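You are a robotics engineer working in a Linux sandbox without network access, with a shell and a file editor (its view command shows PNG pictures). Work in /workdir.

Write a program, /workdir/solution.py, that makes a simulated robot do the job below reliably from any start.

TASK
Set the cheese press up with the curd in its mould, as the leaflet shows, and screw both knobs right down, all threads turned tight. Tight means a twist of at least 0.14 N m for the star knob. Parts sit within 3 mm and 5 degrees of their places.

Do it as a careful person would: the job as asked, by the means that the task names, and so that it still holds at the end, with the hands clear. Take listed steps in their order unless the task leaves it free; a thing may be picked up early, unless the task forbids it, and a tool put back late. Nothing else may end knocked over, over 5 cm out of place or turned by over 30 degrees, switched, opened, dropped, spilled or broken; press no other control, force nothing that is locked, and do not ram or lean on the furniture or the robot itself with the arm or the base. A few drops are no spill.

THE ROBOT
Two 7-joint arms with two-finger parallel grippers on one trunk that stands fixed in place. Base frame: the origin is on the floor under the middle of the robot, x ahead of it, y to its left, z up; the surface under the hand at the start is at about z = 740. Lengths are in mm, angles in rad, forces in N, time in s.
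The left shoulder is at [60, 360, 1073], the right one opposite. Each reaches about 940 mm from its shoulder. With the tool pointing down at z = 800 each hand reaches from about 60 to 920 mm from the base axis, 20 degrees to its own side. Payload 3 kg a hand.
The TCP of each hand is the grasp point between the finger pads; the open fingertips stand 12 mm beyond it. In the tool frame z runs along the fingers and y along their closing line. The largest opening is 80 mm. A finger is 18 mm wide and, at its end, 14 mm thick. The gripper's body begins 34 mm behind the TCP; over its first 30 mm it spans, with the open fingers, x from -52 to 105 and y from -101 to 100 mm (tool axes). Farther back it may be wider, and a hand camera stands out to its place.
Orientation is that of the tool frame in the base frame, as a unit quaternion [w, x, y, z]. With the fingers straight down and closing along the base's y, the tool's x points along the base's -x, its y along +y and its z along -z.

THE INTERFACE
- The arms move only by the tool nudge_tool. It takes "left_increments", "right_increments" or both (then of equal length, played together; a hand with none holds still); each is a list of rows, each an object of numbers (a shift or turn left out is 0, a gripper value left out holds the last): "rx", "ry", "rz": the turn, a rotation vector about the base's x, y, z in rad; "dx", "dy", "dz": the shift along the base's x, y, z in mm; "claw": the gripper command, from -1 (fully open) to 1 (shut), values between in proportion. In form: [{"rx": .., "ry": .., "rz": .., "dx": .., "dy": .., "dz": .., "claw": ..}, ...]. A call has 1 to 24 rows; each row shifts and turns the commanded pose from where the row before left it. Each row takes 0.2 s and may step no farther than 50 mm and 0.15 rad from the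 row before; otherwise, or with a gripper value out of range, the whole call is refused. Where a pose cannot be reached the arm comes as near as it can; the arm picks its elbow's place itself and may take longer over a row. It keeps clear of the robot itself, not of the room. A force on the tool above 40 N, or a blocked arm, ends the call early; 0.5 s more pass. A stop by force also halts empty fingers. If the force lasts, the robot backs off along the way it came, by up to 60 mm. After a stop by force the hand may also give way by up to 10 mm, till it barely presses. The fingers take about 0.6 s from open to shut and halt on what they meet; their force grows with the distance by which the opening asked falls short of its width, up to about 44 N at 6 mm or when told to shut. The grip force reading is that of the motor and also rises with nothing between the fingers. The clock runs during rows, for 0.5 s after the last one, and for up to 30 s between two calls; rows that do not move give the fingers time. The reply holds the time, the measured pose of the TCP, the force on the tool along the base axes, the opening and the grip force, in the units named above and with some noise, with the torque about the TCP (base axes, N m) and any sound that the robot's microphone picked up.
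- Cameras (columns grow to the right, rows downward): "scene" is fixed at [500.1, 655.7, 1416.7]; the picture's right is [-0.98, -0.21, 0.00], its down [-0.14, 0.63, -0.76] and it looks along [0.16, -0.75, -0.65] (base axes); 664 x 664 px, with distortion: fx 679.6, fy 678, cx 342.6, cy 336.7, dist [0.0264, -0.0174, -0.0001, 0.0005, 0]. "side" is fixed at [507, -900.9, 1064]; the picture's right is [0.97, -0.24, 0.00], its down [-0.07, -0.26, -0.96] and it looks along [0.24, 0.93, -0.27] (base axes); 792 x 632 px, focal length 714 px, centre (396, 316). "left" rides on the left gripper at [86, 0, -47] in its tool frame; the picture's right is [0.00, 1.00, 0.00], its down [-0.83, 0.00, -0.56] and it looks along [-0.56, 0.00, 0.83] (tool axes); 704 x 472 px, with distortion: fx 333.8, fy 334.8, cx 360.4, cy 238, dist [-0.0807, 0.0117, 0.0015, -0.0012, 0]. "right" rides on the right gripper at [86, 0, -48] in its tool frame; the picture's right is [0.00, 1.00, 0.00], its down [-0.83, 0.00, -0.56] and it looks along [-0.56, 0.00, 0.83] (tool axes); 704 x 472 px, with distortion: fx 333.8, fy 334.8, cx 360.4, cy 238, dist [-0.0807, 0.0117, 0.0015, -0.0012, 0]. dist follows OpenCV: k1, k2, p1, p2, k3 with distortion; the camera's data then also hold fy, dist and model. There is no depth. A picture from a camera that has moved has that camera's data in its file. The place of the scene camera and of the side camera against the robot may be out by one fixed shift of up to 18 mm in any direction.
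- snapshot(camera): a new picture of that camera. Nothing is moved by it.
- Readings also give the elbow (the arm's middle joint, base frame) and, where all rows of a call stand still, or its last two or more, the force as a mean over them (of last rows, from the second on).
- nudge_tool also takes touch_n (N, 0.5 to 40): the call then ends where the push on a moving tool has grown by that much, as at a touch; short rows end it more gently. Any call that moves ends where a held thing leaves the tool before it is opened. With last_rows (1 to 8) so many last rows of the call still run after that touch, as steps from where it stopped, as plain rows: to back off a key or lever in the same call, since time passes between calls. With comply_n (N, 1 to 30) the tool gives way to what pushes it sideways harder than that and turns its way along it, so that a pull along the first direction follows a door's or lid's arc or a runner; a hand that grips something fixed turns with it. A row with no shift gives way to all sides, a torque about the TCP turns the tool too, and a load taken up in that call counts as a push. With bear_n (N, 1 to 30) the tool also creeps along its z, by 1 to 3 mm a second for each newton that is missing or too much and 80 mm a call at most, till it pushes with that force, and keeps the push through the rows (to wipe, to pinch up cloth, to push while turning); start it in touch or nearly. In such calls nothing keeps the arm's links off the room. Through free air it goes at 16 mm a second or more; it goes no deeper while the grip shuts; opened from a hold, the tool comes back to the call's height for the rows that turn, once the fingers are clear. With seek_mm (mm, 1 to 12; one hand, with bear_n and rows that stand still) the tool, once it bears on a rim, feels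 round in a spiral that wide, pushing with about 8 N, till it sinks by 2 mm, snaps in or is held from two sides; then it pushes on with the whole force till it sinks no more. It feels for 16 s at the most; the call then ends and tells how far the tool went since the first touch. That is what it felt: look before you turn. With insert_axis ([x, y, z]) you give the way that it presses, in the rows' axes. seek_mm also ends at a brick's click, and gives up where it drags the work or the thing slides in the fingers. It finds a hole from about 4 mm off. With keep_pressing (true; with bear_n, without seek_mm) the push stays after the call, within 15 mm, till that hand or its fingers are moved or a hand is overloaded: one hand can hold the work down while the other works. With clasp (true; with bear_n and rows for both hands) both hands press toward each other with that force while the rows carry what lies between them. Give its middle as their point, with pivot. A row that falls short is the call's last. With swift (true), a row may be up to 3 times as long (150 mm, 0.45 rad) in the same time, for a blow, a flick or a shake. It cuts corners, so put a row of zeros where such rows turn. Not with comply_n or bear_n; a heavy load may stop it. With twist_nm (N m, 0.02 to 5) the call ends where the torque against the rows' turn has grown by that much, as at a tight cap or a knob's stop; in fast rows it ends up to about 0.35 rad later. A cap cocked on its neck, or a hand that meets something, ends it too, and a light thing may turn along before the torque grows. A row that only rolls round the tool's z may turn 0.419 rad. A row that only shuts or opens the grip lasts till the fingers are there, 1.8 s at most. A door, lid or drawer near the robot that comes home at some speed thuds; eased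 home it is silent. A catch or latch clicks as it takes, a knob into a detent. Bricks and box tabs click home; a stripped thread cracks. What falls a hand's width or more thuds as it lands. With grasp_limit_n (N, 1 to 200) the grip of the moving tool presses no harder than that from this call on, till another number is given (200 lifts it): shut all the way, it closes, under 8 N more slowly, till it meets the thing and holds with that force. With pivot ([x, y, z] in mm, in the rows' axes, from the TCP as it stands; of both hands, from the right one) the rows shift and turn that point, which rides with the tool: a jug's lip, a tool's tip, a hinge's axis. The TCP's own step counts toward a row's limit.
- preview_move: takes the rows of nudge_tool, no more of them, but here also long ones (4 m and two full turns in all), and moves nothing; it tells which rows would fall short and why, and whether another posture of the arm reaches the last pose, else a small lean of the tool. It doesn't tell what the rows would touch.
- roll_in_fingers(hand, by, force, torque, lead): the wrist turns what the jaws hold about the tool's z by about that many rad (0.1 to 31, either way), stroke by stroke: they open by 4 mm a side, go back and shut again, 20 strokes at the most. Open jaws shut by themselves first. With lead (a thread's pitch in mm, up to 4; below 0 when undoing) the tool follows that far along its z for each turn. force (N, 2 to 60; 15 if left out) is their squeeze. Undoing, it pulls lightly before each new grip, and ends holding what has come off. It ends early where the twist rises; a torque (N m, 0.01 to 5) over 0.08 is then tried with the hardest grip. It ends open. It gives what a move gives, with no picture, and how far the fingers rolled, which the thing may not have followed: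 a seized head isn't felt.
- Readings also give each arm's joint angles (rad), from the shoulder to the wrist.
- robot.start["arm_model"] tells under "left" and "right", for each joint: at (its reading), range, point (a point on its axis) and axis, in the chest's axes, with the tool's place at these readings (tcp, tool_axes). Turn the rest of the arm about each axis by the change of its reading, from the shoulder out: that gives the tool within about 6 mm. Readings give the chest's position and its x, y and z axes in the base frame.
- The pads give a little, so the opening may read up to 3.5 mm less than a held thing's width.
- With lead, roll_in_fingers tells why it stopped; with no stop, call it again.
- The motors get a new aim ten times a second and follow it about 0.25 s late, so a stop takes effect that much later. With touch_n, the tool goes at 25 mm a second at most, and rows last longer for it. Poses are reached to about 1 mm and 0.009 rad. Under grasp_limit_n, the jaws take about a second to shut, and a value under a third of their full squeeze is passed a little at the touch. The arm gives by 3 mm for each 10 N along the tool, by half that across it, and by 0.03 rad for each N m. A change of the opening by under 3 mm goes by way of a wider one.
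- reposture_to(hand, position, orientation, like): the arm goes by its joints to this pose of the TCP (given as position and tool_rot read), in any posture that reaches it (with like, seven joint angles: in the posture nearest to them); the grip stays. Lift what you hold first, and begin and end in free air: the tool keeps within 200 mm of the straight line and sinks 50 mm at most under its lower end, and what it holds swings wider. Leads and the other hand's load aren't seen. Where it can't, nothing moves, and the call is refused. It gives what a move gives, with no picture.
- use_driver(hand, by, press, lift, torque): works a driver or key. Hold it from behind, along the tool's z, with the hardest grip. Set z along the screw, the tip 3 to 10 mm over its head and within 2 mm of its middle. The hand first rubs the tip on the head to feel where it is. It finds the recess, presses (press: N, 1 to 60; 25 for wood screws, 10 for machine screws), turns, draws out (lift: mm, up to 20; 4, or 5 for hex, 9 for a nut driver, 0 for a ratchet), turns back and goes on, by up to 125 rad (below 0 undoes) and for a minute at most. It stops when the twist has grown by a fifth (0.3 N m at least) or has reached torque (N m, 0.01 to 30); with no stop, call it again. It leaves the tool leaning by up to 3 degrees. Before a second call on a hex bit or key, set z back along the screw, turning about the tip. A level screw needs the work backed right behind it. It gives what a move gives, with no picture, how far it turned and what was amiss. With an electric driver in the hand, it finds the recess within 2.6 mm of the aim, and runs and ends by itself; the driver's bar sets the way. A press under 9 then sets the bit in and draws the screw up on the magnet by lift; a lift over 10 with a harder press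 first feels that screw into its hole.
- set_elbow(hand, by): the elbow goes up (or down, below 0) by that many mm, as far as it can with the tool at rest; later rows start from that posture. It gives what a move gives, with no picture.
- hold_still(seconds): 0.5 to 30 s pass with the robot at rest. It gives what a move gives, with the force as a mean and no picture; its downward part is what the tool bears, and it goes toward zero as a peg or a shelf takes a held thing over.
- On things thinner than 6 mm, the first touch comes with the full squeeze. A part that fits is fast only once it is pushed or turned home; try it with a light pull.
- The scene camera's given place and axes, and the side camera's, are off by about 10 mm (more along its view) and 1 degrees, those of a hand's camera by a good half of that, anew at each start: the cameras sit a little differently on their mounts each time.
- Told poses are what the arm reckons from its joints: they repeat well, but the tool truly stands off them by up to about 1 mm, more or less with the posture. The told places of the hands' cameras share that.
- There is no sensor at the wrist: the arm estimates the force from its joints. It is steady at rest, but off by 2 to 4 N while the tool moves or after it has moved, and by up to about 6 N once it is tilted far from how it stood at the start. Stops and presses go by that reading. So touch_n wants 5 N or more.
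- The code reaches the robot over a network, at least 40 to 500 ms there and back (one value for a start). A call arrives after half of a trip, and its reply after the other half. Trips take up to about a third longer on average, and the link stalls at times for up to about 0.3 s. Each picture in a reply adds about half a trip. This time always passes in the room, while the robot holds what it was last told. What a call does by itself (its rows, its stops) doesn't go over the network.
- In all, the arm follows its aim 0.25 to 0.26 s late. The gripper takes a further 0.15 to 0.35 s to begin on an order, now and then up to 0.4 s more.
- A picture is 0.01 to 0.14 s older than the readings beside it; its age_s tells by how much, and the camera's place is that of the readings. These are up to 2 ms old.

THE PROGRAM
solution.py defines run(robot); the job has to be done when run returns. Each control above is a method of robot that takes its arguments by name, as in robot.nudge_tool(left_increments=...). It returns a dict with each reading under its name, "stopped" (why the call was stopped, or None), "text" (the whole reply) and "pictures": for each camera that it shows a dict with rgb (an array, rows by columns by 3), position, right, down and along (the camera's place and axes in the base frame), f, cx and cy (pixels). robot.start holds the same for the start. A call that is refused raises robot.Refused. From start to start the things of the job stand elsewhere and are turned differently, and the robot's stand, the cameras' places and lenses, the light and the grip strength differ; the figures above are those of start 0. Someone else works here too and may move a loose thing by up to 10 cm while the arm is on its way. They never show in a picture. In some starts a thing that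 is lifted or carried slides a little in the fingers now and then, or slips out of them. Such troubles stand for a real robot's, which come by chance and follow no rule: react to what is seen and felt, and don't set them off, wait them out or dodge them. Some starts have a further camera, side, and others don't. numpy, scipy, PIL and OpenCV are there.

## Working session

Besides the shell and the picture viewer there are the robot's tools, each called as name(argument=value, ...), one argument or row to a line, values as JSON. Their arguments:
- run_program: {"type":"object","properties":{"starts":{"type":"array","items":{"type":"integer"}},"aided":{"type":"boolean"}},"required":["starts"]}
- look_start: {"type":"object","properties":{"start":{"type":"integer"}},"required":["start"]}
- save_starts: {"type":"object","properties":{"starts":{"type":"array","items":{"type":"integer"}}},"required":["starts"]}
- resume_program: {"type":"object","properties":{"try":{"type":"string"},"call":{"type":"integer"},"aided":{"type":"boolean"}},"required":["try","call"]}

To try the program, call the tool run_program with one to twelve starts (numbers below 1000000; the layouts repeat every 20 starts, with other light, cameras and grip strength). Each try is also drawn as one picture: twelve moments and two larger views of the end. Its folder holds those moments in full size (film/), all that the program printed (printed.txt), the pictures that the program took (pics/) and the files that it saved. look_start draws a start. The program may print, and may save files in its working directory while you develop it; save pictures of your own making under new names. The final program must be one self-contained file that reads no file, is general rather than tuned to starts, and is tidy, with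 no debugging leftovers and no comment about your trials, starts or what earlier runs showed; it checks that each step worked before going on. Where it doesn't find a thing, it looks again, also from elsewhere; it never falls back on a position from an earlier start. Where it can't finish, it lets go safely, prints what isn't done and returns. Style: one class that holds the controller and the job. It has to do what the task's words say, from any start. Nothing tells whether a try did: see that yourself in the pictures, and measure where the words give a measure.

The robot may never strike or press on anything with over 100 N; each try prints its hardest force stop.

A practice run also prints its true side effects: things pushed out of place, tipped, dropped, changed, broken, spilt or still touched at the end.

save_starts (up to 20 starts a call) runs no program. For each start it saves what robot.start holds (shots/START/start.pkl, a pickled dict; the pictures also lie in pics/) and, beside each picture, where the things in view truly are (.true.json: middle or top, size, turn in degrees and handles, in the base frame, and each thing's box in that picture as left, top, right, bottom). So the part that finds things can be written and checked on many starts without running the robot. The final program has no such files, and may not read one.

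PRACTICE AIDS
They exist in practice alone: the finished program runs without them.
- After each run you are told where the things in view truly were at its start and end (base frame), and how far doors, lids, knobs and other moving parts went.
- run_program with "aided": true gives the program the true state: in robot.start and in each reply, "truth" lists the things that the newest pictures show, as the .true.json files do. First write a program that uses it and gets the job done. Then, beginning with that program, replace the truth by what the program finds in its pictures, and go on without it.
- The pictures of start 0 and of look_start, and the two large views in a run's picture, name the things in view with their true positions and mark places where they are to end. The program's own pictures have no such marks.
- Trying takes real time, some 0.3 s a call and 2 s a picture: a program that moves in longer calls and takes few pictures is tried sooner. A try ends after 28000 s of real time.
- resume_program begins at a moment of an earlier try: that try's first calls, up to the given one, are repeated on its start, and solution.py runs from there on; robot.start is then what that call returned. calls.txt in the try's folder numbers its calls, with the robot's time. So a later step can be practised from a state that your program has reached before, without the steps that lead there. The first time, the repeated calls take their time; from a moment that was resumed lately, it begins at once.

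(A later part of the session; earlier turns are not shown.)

```bash
cd /workdir && ls -la . src tmp && wc -l src/*.py && cat build.sh
```

```text
.:
total 128
drwxr-xr-x  8 agent agent  4096 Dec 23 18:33 .
drwxr-xr-x 22 root  root   4096 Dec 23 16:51 ..
-rwxr-xr-x  1 agent agent   250 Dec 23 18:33 build.sh
drwxr-xr-x  2 agent agent  4096 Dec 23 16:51 pics
drwxr-xr-x 27 agent agent  4096 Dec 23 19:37 runs
drwxr-xr-x 22 agent agent  4096 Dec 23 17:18 shots
-rw-r--r--  1 agent agent 87724 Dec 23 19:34 solution.py
drwxr-xr-x  2 agent agent  4096 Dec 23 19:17 src
drwxr-xr-x  3 agent agent  4096 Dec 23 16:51 start0
drwxr-xr-x  2 agent agent  4096 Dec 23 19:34 tmp

src:
total 108
drwxr-xr-x 2 agent agent  4096 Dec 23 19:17 .
drwxr-xr-x 8 agent agent  4096 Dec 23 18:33 ..
-rw-r--r-- 1 agent agent  1990 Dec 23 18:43 a_geom.py
-rw-r--r-- 1 agent agent  9392 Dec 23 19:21 b_models.py
-rw-r--r-- 1 agent agent 11534 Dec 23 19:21 c_vision.py
-rw-r--r-- 1 agent agent 18873 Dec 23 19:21 d_detect.py
-rw-r--r-- 1 agent agent 24164 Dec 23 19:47 e_plan.py
-rw-r--r-- 1 agent agent 17785 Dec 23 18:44 f_job.py
-rw-r--r-- 1 agent agent  4991 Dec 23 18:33 z_debug.py

tmp:
total 4804
drwxr-xr-x 2 agent agent    4096 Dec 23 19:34 .
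drwxr-xr-x 8 agent agent    4096 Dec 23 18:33 ..
-rw-r--r-- 1 agent agent    3277 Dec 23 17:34 ba.py
-rw-r--r-- 1 agent agent    5637 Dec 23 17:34 ba_left0.pkl
-rw-r--r-- 1 agent agent    5637 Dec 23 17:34 ba_left1.pkl
-rw-r--r-- 1 agent agent    3282 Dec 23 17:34 ba_right0.pkl
-rw-r--r-- 1 agent agent    3282 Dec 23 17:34 ba_right1.pkl
-rw-r--r-- 1 agent agent    2179 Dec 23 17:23 base.py
-rw-r--r-- 1 agent agent     470 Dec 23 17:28 c.py
-rw-r--r-- 1 agent agent     661 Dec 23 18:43 curd.py
-rw-r--r-- 1 agent agent    1370 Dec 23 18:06 det1.py
-rw-r--r-- 1 agent agent    1666 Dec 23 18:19 det2.py
-rw-r--r-- 1 agent agent    1741 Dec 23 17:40 dev.py
-rw-r--r-- 1 agent agent    2905 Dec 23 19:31 diag.py
-rw-r--r-- 1 agent agent     960 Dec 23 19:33 diag2.py
-rw-r--r-- 1 agent agent    6884 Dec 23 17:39 dims.pkl
-rw-r--r-- 1 agent agent    9173 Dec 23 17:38 dims.py
-rw-r--r-- 1 agent agent     997 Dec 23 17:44 e1.py
-rw-r--r-- 1 agent agent    1637 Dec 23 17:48 e2.py
-rw-r--r-- 1 agent agent     558 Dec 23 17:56 e3.py
-rw-r--r-- 1 agent agent    4632 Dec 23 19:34 e4.py
-rw-r--r-- 1 agent agent    1572 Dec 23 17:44 ebase.py
-rw-r--r-- 1 agent agent    1345 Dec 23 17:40 fing.py
-rw-r--r-- 1 agent agent    4098 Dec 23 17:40 fing2.py
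-rw-r--r-- 1 agent agent    4247 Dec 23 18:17 found0.pkl
-rw-r--r-- 1 agent agent    4247 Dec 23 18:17 found1.pkl
-rw-r--r-- 1 agent agent    4247 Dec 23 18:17 found2.pkl
-rw-r--r-- 1 agent agent    4247 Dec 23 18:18 found24.pkl
-rw-r--r-- 1 agent agent    4247 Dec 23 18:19 found25.pkl
-rw-r--r-- 1 agent agent    4247 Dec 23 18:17 found26.pkl
-rw-r--r-- 1 agent agent    4247 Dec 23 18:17 found27.pkl
-rw-r--r-- 1 agent agent    4247 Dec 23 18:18 found28.pkl
-rw-r--r-- 1 agent agent    4247 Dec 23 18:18 found29.pkl
-rw-r--r-- 1 agent agent    4247 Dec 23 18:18 found3.pkl
-rw-r--r-- 1 agent agent    4247 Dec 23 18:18 found30.pkl
-rw-r--r-- 1 agent agent    4247 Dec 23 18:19 found31.pkl
-rw-r--r-- 1 agent agent    1282 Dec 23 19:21 held.py
-rw-r--r-- 1 agent agent     866 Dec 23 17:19 lay.py
-rw-r--r-- 1 agent agent    3962 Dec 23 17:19 lay.txt
-rw-r--r-- 1 agent agent     478 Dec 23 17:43 lay2.py
-rw-r--r-- 1 agent agent  693183 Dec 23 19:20 m1.png
-rw-r--r-- 1 agent agent 1019416 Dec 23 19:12 m2.png
-rw-r--r-- 1 agent agent 2897088 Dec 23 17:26 m3.png
-rw-r--r-- 1 agent agent     674 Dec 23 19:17 mnt.py
-rw-r--r-- 1 agent agent     593 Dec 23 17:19 mont.py
-rw-r--r-- 1 agent agent    1461 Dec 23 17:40 mounts.pkl
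-rw-r--r-- 1 agent agent    1877 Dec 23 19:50 o1.txt
-rw-r--r-- 1 agent agent    2191 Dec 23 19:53 o2.txt
-rw-r--r-- 1 agent agent     840 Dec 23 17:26 pk.py
-rw-r--r-- 1 agent agent    3333 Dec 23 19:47 plan1.py
-rw-r--r-- 1 agent agent    1835 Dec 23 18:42 rv.py
-rw-r--r-- 1 agent agent     314 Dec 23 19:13 spr.py
-rw-r--r-- 1 agent agent    1028 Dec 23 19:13 spr2.py
-rw-r--r-- 1 agent agent    1893 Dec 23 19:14 spr3.py
-rw-r--r-- 1 agent agent     537 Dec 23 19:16 spr4.py
-rw-r--r-- 1 agent agent     821 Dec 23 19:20 tray.py
-rw-r--r-- 1 agent agent     453 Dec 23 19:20 tray2.py
-rw-r--r-- 1 agent agent     539 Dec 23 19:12 z.py
   74 src/a_geom.py
  163 src/b_models.py
  217 src/c_vision.py
  348 src/d_detect.py
  447 src/e_plan.py
  380 src/f_job.py
  118 src/z_debug.py
 1747 total
#!/bin/bash
# build.sh [final | extra files...]
cd /workdir
if [ "$1" = final ]; then cat src/[a-y]_*.py > solution.py; else cat src/[a-z]_*.py "$@" > solution.py; fi
python3 -c "import ast;ast.parse(open('solution.py').read())" && wc -l solution.py
```

```bash
cd /workdir && cat src/a_geom.py src/b_models.py
```

```text
"""Assembles the cheese press as its leaflet shows and screws both knobs down.

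Every thing is known by a small solid model. Models are fitted to the edges in the hand
cameras' pictures, both where they lie and while they are held; grips and paths are chosen
against the same models. Lengths are in mm, angles in rad, poses are 4 x 4 matrices.
"""
import itertools
import math
from types import SimpleNamespace as Record

import cv2
import numpy as np
from numpy.linalg import inv as inverse
from scipy.optimize import linprog
from scipy.spatial.transform import Rotation

# ---------------------------------------------------------------- geometry

X, Y, Z = np.eye(3)
DEG = math.pi / 180


def unit(v):
    return v / np.maximum(np.linalg.norm(v, axis=-1, keepdims=True), 1e-9)


def wrap(angle):
    return (angle + math.pi) % (2 * math.pi) - math.pi


def shift(x=0.0, y=0.0, z=0.0):
    pose = np.eye(4)
    pose[:3, 3] = x, y, z
    return pose


def turn(vector):
    pose = np.eye(4)
    pose[:3, :3] = cv2.Rodrigues(np.array(vector, float))[0]
    return pose


def turn_between(a, b):
    """The shortest turn that takes direction a to direction b."""
    axis = np.cross(a, b)
    return turn(unit(axis) * math.atan2(np.linalg.norm(axis), np.dot(a, b)))


def turn_vector(pose):
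    return Rotation.from_matrix(pose[:3, :3]).as_rotvec()


def angle_between(a, b):
    return math.atan2(np.linalg.norm(np.cross(a, b)), np.dot(a, b))


def carry(pose, points):
    return np.asarray(points, float) @ pose[:3, :3].T + pose[:3, 3]


def nudged(pose, change):
    """The pose shifted by change[:3] and turned about its own origin by change[3:6]."""
    moved = turn(change[3:6]) @ pose
    moved[:3, 3] = pose[:3, 3] + change[:3]
    return moved


def difference(start, end):
    """The change for which nudged(start, change) is end."""
    return np.r_[end[:3, 3] - start[:3, 3], turn_vector(end @ inverse(start))]


def heading(pose):
    return math.atan2(pose[1, 0], pose[0, 0])


# ---------------------------------------------------------------- solid models

def circle(radius, z, x=0.0, y=0.0, gap=2.0):
    """Points and tangents along a level circle."""
    angles = np.linspace(0, 2 * math.pi, max(10, int(2 * math.pi * radius / gap)), endpoint=False)
    cos, sin = np.cos(angles), np.sin(angles)
    return np.c_[x + radius * cos, y + radius * sin, z + 0 * cos, -sin, cos, 0 * cos]


def line(a, b, gap=2.0):
    """Points and tangents along a straight edge."""
    a, b = np.array(a, float), np.array(b, float)
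    count = max(2, int(np.linalg.norm(b - a) / gap))
    share = (np.arange(count)[:, None] + 0.5) / count
    return np.c_[a + share * (b - a), np.tile(unit(b - a), (count, 1))]


def rectangle(half_x, half_y, z, gap):
    corners = [(half_x, half_y, z), (-half_x, half_y, z), (-half_x, -half_y, z), (half_x, -half_y, z)]
    return np.vstack([line(corners[k - 1], corners[k], gap) for k in range(4)])


def block_edges(half_x, half_y, low, high, gap):
    posts = [line((x, y, low), (x, y, high), gap) for x in (-half_x, half_x) for y in (-half_y, half_y)]
    return np.vstack([rectangle(half_x, half_y, low, gap), rectangle(half_x, half_y, high, gap)] + posts)


def steps(low, high, gap):
    return np.linspace(low, high, max(2, math.ceil(abs(high - low) / gap) + 1))


def box_skin(low, high, gap):
    """Points all over the faces of a box."""
    spans = [steps(a, b, gap) for a, b in zip(low, high)]
    faces = [np.meshgrid(*[span[[0, -1]] if k == axis else span for k, span in enumerate(spans)]) for axis in range(3)]
    return np.vstack([np.stack(face, -1).reshape(-1, 3) for face in faces])


def tube_skin(x, y, bore, outer, low, high, gap):
    """Points all over the ends and the outer wall of a tube."""
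    rings = [(r, z) for r in steps(bore, outer, gap) for z in (low, high)] + [(outer, z) for z in steps(low, high, gap)]
    return np.vstack([circle(r, z, x, y, gap)[:, :3] for r, z in rings])


def model(edges, tubes=(), boxes=(), walls=(), wire=None, **facts):
    """tubes: x, y, bore radius, outer radius, low z, high z. boxes: low corner, high corner.
    walls: x, y, radius, low z, high z of the round walls whose outline shows against the ground.
    wire: points and tangents along the middle of a spring's wire."""
    skin = [tube_skin(*tube, 1.5) for tube in tubes] + [box_skin(*box, 1.8) for box in boxes]
    return Record(edges=np.vstack(edges), tubes=np.array(tubes, float).reshape(-1, 6), walls=list(walls), wire=wire,
                  boxes=np.array(boxes, float).reshape(-1, 2, 3), skin=np.vstack(skin or [np.zeros((0, 3))]), **facts)


def star(radius, z):
    angles = np.linspace(0, 2 * math.pi, 60, endpoint=False)
    reach = radius + 1.45 * np.cos(6 * angles)
    points = np.c_[reach * np.cos(angles), reach * np.sin(angles), z + 0 * angles]
    return np.c_[points, unit(np.roll(points, -1, 0) - np.roll(points, 1, 0))]


def coil(radius, heights):
    """A spring's wire, by its heights after 0, 1, 6 and 7 turns."""
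    turns = np.linspace(0, 7, 182)
    points = np.c_[radius * np.cos(2 * math.pi * turns), radius * np.sin(2 * math.pi * turns),
                   np.interp(turns, (0, 1, 6, 7), heights)]
    return model([np.zeros((0, 6))], wire=np.c_[points, unit(np.gradient(points, axis=0))])


def six_around(radius):
    return [(radius * math.cos(k * math.pi / 3), radius * math.sin(k * math.pi / 3)) for k in range(6)]


def beside_spout(edges):
    return edges[(edges[:, 1] > 0) | (np.abs(edges[:, 0]) > 12)]


def bar_model(half_x, half_y, height):
    return model([block_edges(half_x, half_y, 0, height, 4.0)]
                 + [circle(4.9, z, x, gap=1.3) for x in RODS for z in (0, height)],
                 boxes=[((-half_x, -half_y, 0), (half_x, half_y, height))], height=height, radius=100.0)


def board_model(half_x, half_y, pegs=()):
    """The pegs are too faint to tell which way round a board lies, so they count at both sides."""
    return model([rectangle(half_x, half_y, 7.7, 8.0)], [(k * x, k * y, 0, 3.6, 8, 20) for x, y in pegs for k in (-1, 1)],
                 [((-half_x, -half_y, 0), (half_x, half_y, 7.7))], height=8.0, radius=175.0)


WIRE = 1.55
RODS, ROD_TOP, DECK = (-80.0, 80.0), 205.5, 22.5
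BASE_PINS = [(-15, -55), (15, -55), (-39.7, 39.7), (39.7, 39.7)]
SPOUT = [line((x, -53, 10), (x, -72, 10)) for x in (-11, -8, 8, 11)] + [line((-10.5, -74, 3), (10.5, -74, 3))]
TRAY_TUBES = [(0, 0, 48.9, 52, 0, 17.1), (0, 0, 0, 52, 0, 3)] + [(x, y, 0, r, 0, z) for x, y in six_around(35.5)
                                                                 for r, z in ((2.7, 8), (1.4, 9.5))]
TRAY_MARKS = model(SPOUT + [circle(2.7, z, x, y, 1.5) for x, y in six_around(35.5) for z in (3, 8)], TRAY_TUBES,
                   walls=[(x, y, 2.7, 3, 8) for x, y in six_around(35.5)])
COIL = coil(6.3, (1.55, 3.75, 26.25, 28.45))

# Each origin is the middle of the underside. The tray's spout and the base's close pins lie along -y.
SHAPES = {
    "base": model(
        [rectangle(109.8, 67.2, 22.2, 6.0)] + [circle(2.9, DECK, x, y) for x, y in BASE_PINS]
        + [circle(r, z, x) for x in RODS for r, z in ((3.0, 205.3), (3.9, 179.7), (7.8, 25.2))],
        [(x, 0, 0, r, DECK, z) for x in RODS for r, z in ((3.9, 203.8), (3.0, 205.3), (7.8, 25.2))]
        + [(x, y, 0, 2.9, DECK, 30.5) for x, y in BASE_PINS], [((-109.8, -67.2, 0), (109.8, 67.2, 22.2))],
        [(x, 0, 3.9, low, high) for x in RODS for low, high in ((30, 179), (181, 203))],
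        height=DECK, radius=130.0),
    "rod top": model([circle(3.0, 205.3, gap=0.8), circle(3.9, 203.8, gap=0.8), circle(3.9, 179.7, gap=1.0)],
                     [(0, 0, 0, 3.9, 150, 203.8), (0, 0, 0, 3.0, 150, 205.3)],
                     walls=[(0, 0, 3.9, 181, 203), (0, 0, 3.9, 160, 179)], height=ROD_TOP, radius=4.0),
    "tray": model(
        [beside_spout(circle(r, z, gap=gap)) for r, z, gap in ((52, 17.1, 3), (48.9, 17.1, 3), (52, 0, 6), (48.9, 3, 8))]
        + SPOUT + [circle(2.7, 8, x, y)[::2] for x, y in six_around(35.5)], TRAY_TUBES,
        [((-11, -74, 0), (11, -50, 3)), ((-11, -72, 0), (-8, -50, 10)), ((8, -72, 0), (11, -50, 10))],
        [(0, 0, 52, 0, 17)], height=17.1, radius=75.0),
    "mould": model([circle(r, z) for r in (32, 29.3) for z in (0, 64)], [(0, 0, 29.3, 32, 0, 64)],
                   walls=[(0, 0, 32, 0, 64)], height=64.0, radius=32.0),
    "curd": model([circle(24, 48), circle(27.1, 45), circle(27.1, 2.8)],
                  [(0, 0, 0, 27.1, 2.8, 45), (0, 0, 0, 24, 0, 48)], walls=[(0, 0, 27.1, 3, 45)], height=48.0, radius=27.0),
    "follower": model([circle(28, 7.4), circle(28, 1), circle(6.7, 27.6), circle(7.9, 26), circle(7.9, 7.4)],
                      [(0, 0, 0, 28, 0.9, 7.4), (0, 0, 0, 7.9, 0, 26), (0, 0, 0, 6.7, 0, 27.6)],
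                      walls=[(0, 0, 28, 1, 7.4), (0, 0, 7.9, 8, 26)], height=27.6, radius=28.0),
    "pusher": model([circle(r, z, gap=1.5) for r, z in ((17.8, 35), (8.5, 34.3), (17.8, 0), (8.5, 0.7))],
                    [(0, 0, 8.5, 17.8, 0.7, 34.3), (0, 0, 9.3, 17.8, 0, 35)], walls=[(0, 0, 17.8, 0, 35)],
                    height=35.0, radius=18.0),
    "oak bar": bar_model(97.7, 20.0, 17.7),
    "spring": model([circle(r, z, gap=1.3) for r, z in ((7.8, 28), (4.8, 28), (7.8, 2), (4.8, 2))],
                    [(0, 0, 4.8, 7.8, 2, 28)], walls=[(0, 0, 7.8, 2, 28)], height=30.0, radius=8.0),
    "red bar": bar_model(95.9, 11.9, 11.7),
    "collar": model([circle(r, z, gap=1.0) for r, low in ((11, 0), (5.5, 0), (4.5, 1.1)) for z in (low, 9 - low)],
                    [(0, 0, 4.5, 11, 1.1, 7.9), (0, 0, 5.5, 11, 0, 9)], walls=[(0, 0, 11, 0, 9)],
                    height=9.0, radius=11.0),
    "knob": model([star(15, 18.8), star(16.5, 17.2), star(16.5, 7.2)]
                  + [circle(r, z, gap=1.3) for r, z in ((7.55, 18.8), (4.25, 18), (8.7, 0))],
                  [(0, 0, 5.2, 15, 7.2, 18.4), (0, 0, 4.25, 8.7, 0, 18)]
                  + [(x, y, 0, 5, 7.2, 17.2) for x, y in six_around(12.9)],
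                  walls=[(0, 0, 8.7, 0, 7)], height=18.8, radius=18.0),
    "square board": board_model(124.8, 124.8),
    "peg board": board_model(114.9, 129.8, [(-80, -30), (-25, -30)]),
    "leaflet": model([line((0, -218, 0), (0, 218, 0), 8.0)] + [line((0, y, 0), (200, y, 0), 8.0) for y in (-218, 218)],
                     boxes=[((0, -218, -3), (320, 218, 0))], height=0.0, radius=220.0),
}


def pad_marks(opening):
    """The edges of the dark finger pads, in the tool's frame."""
    marks = [((8.75, 9.2, -4.5), (8.75, 9.2, 7.5)), ((7.75, 8.26, -5.66), (-7.75, 8.26, -5.66)),
             ((-8.75, 1, -5.66), (-8.75, 7.5, -5.66)), ((6.34, 1, 11.24), (6.34, 8.5, 11.24)),
             ((-8.75, -0.13, -4.5), (-8.75, -0.13, 0))]
    return model([line(*[(x, side * (opening / 2 + y), z) for x, y, z in mark], gap=1.0)
                  for side in (-1, 1) for mark in marks])


def fingers(opening):
    """The two fingers as boxes in the tool's frame."""
    boxes = []
    for side, (half, inner, outer, back, front) in itertools.product((-1, 1), (
            (8.8, 0, 14, -5.7, 9.5), (6.8, 0, 14, 9.5, 12.2), (9.5, 8, 21, -14, -5.7), (10.5, 13, 27, -34, -14))):
        near, far = sorted((side * (opening / 2 + inner), side * (opening / 2 + outer)))
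        boxes.append(((-half, near, back), (half, far, front)))
    return Record(tubes=np.zeros((0, 6)), boxes=np.array(boxes), wire=None)
```

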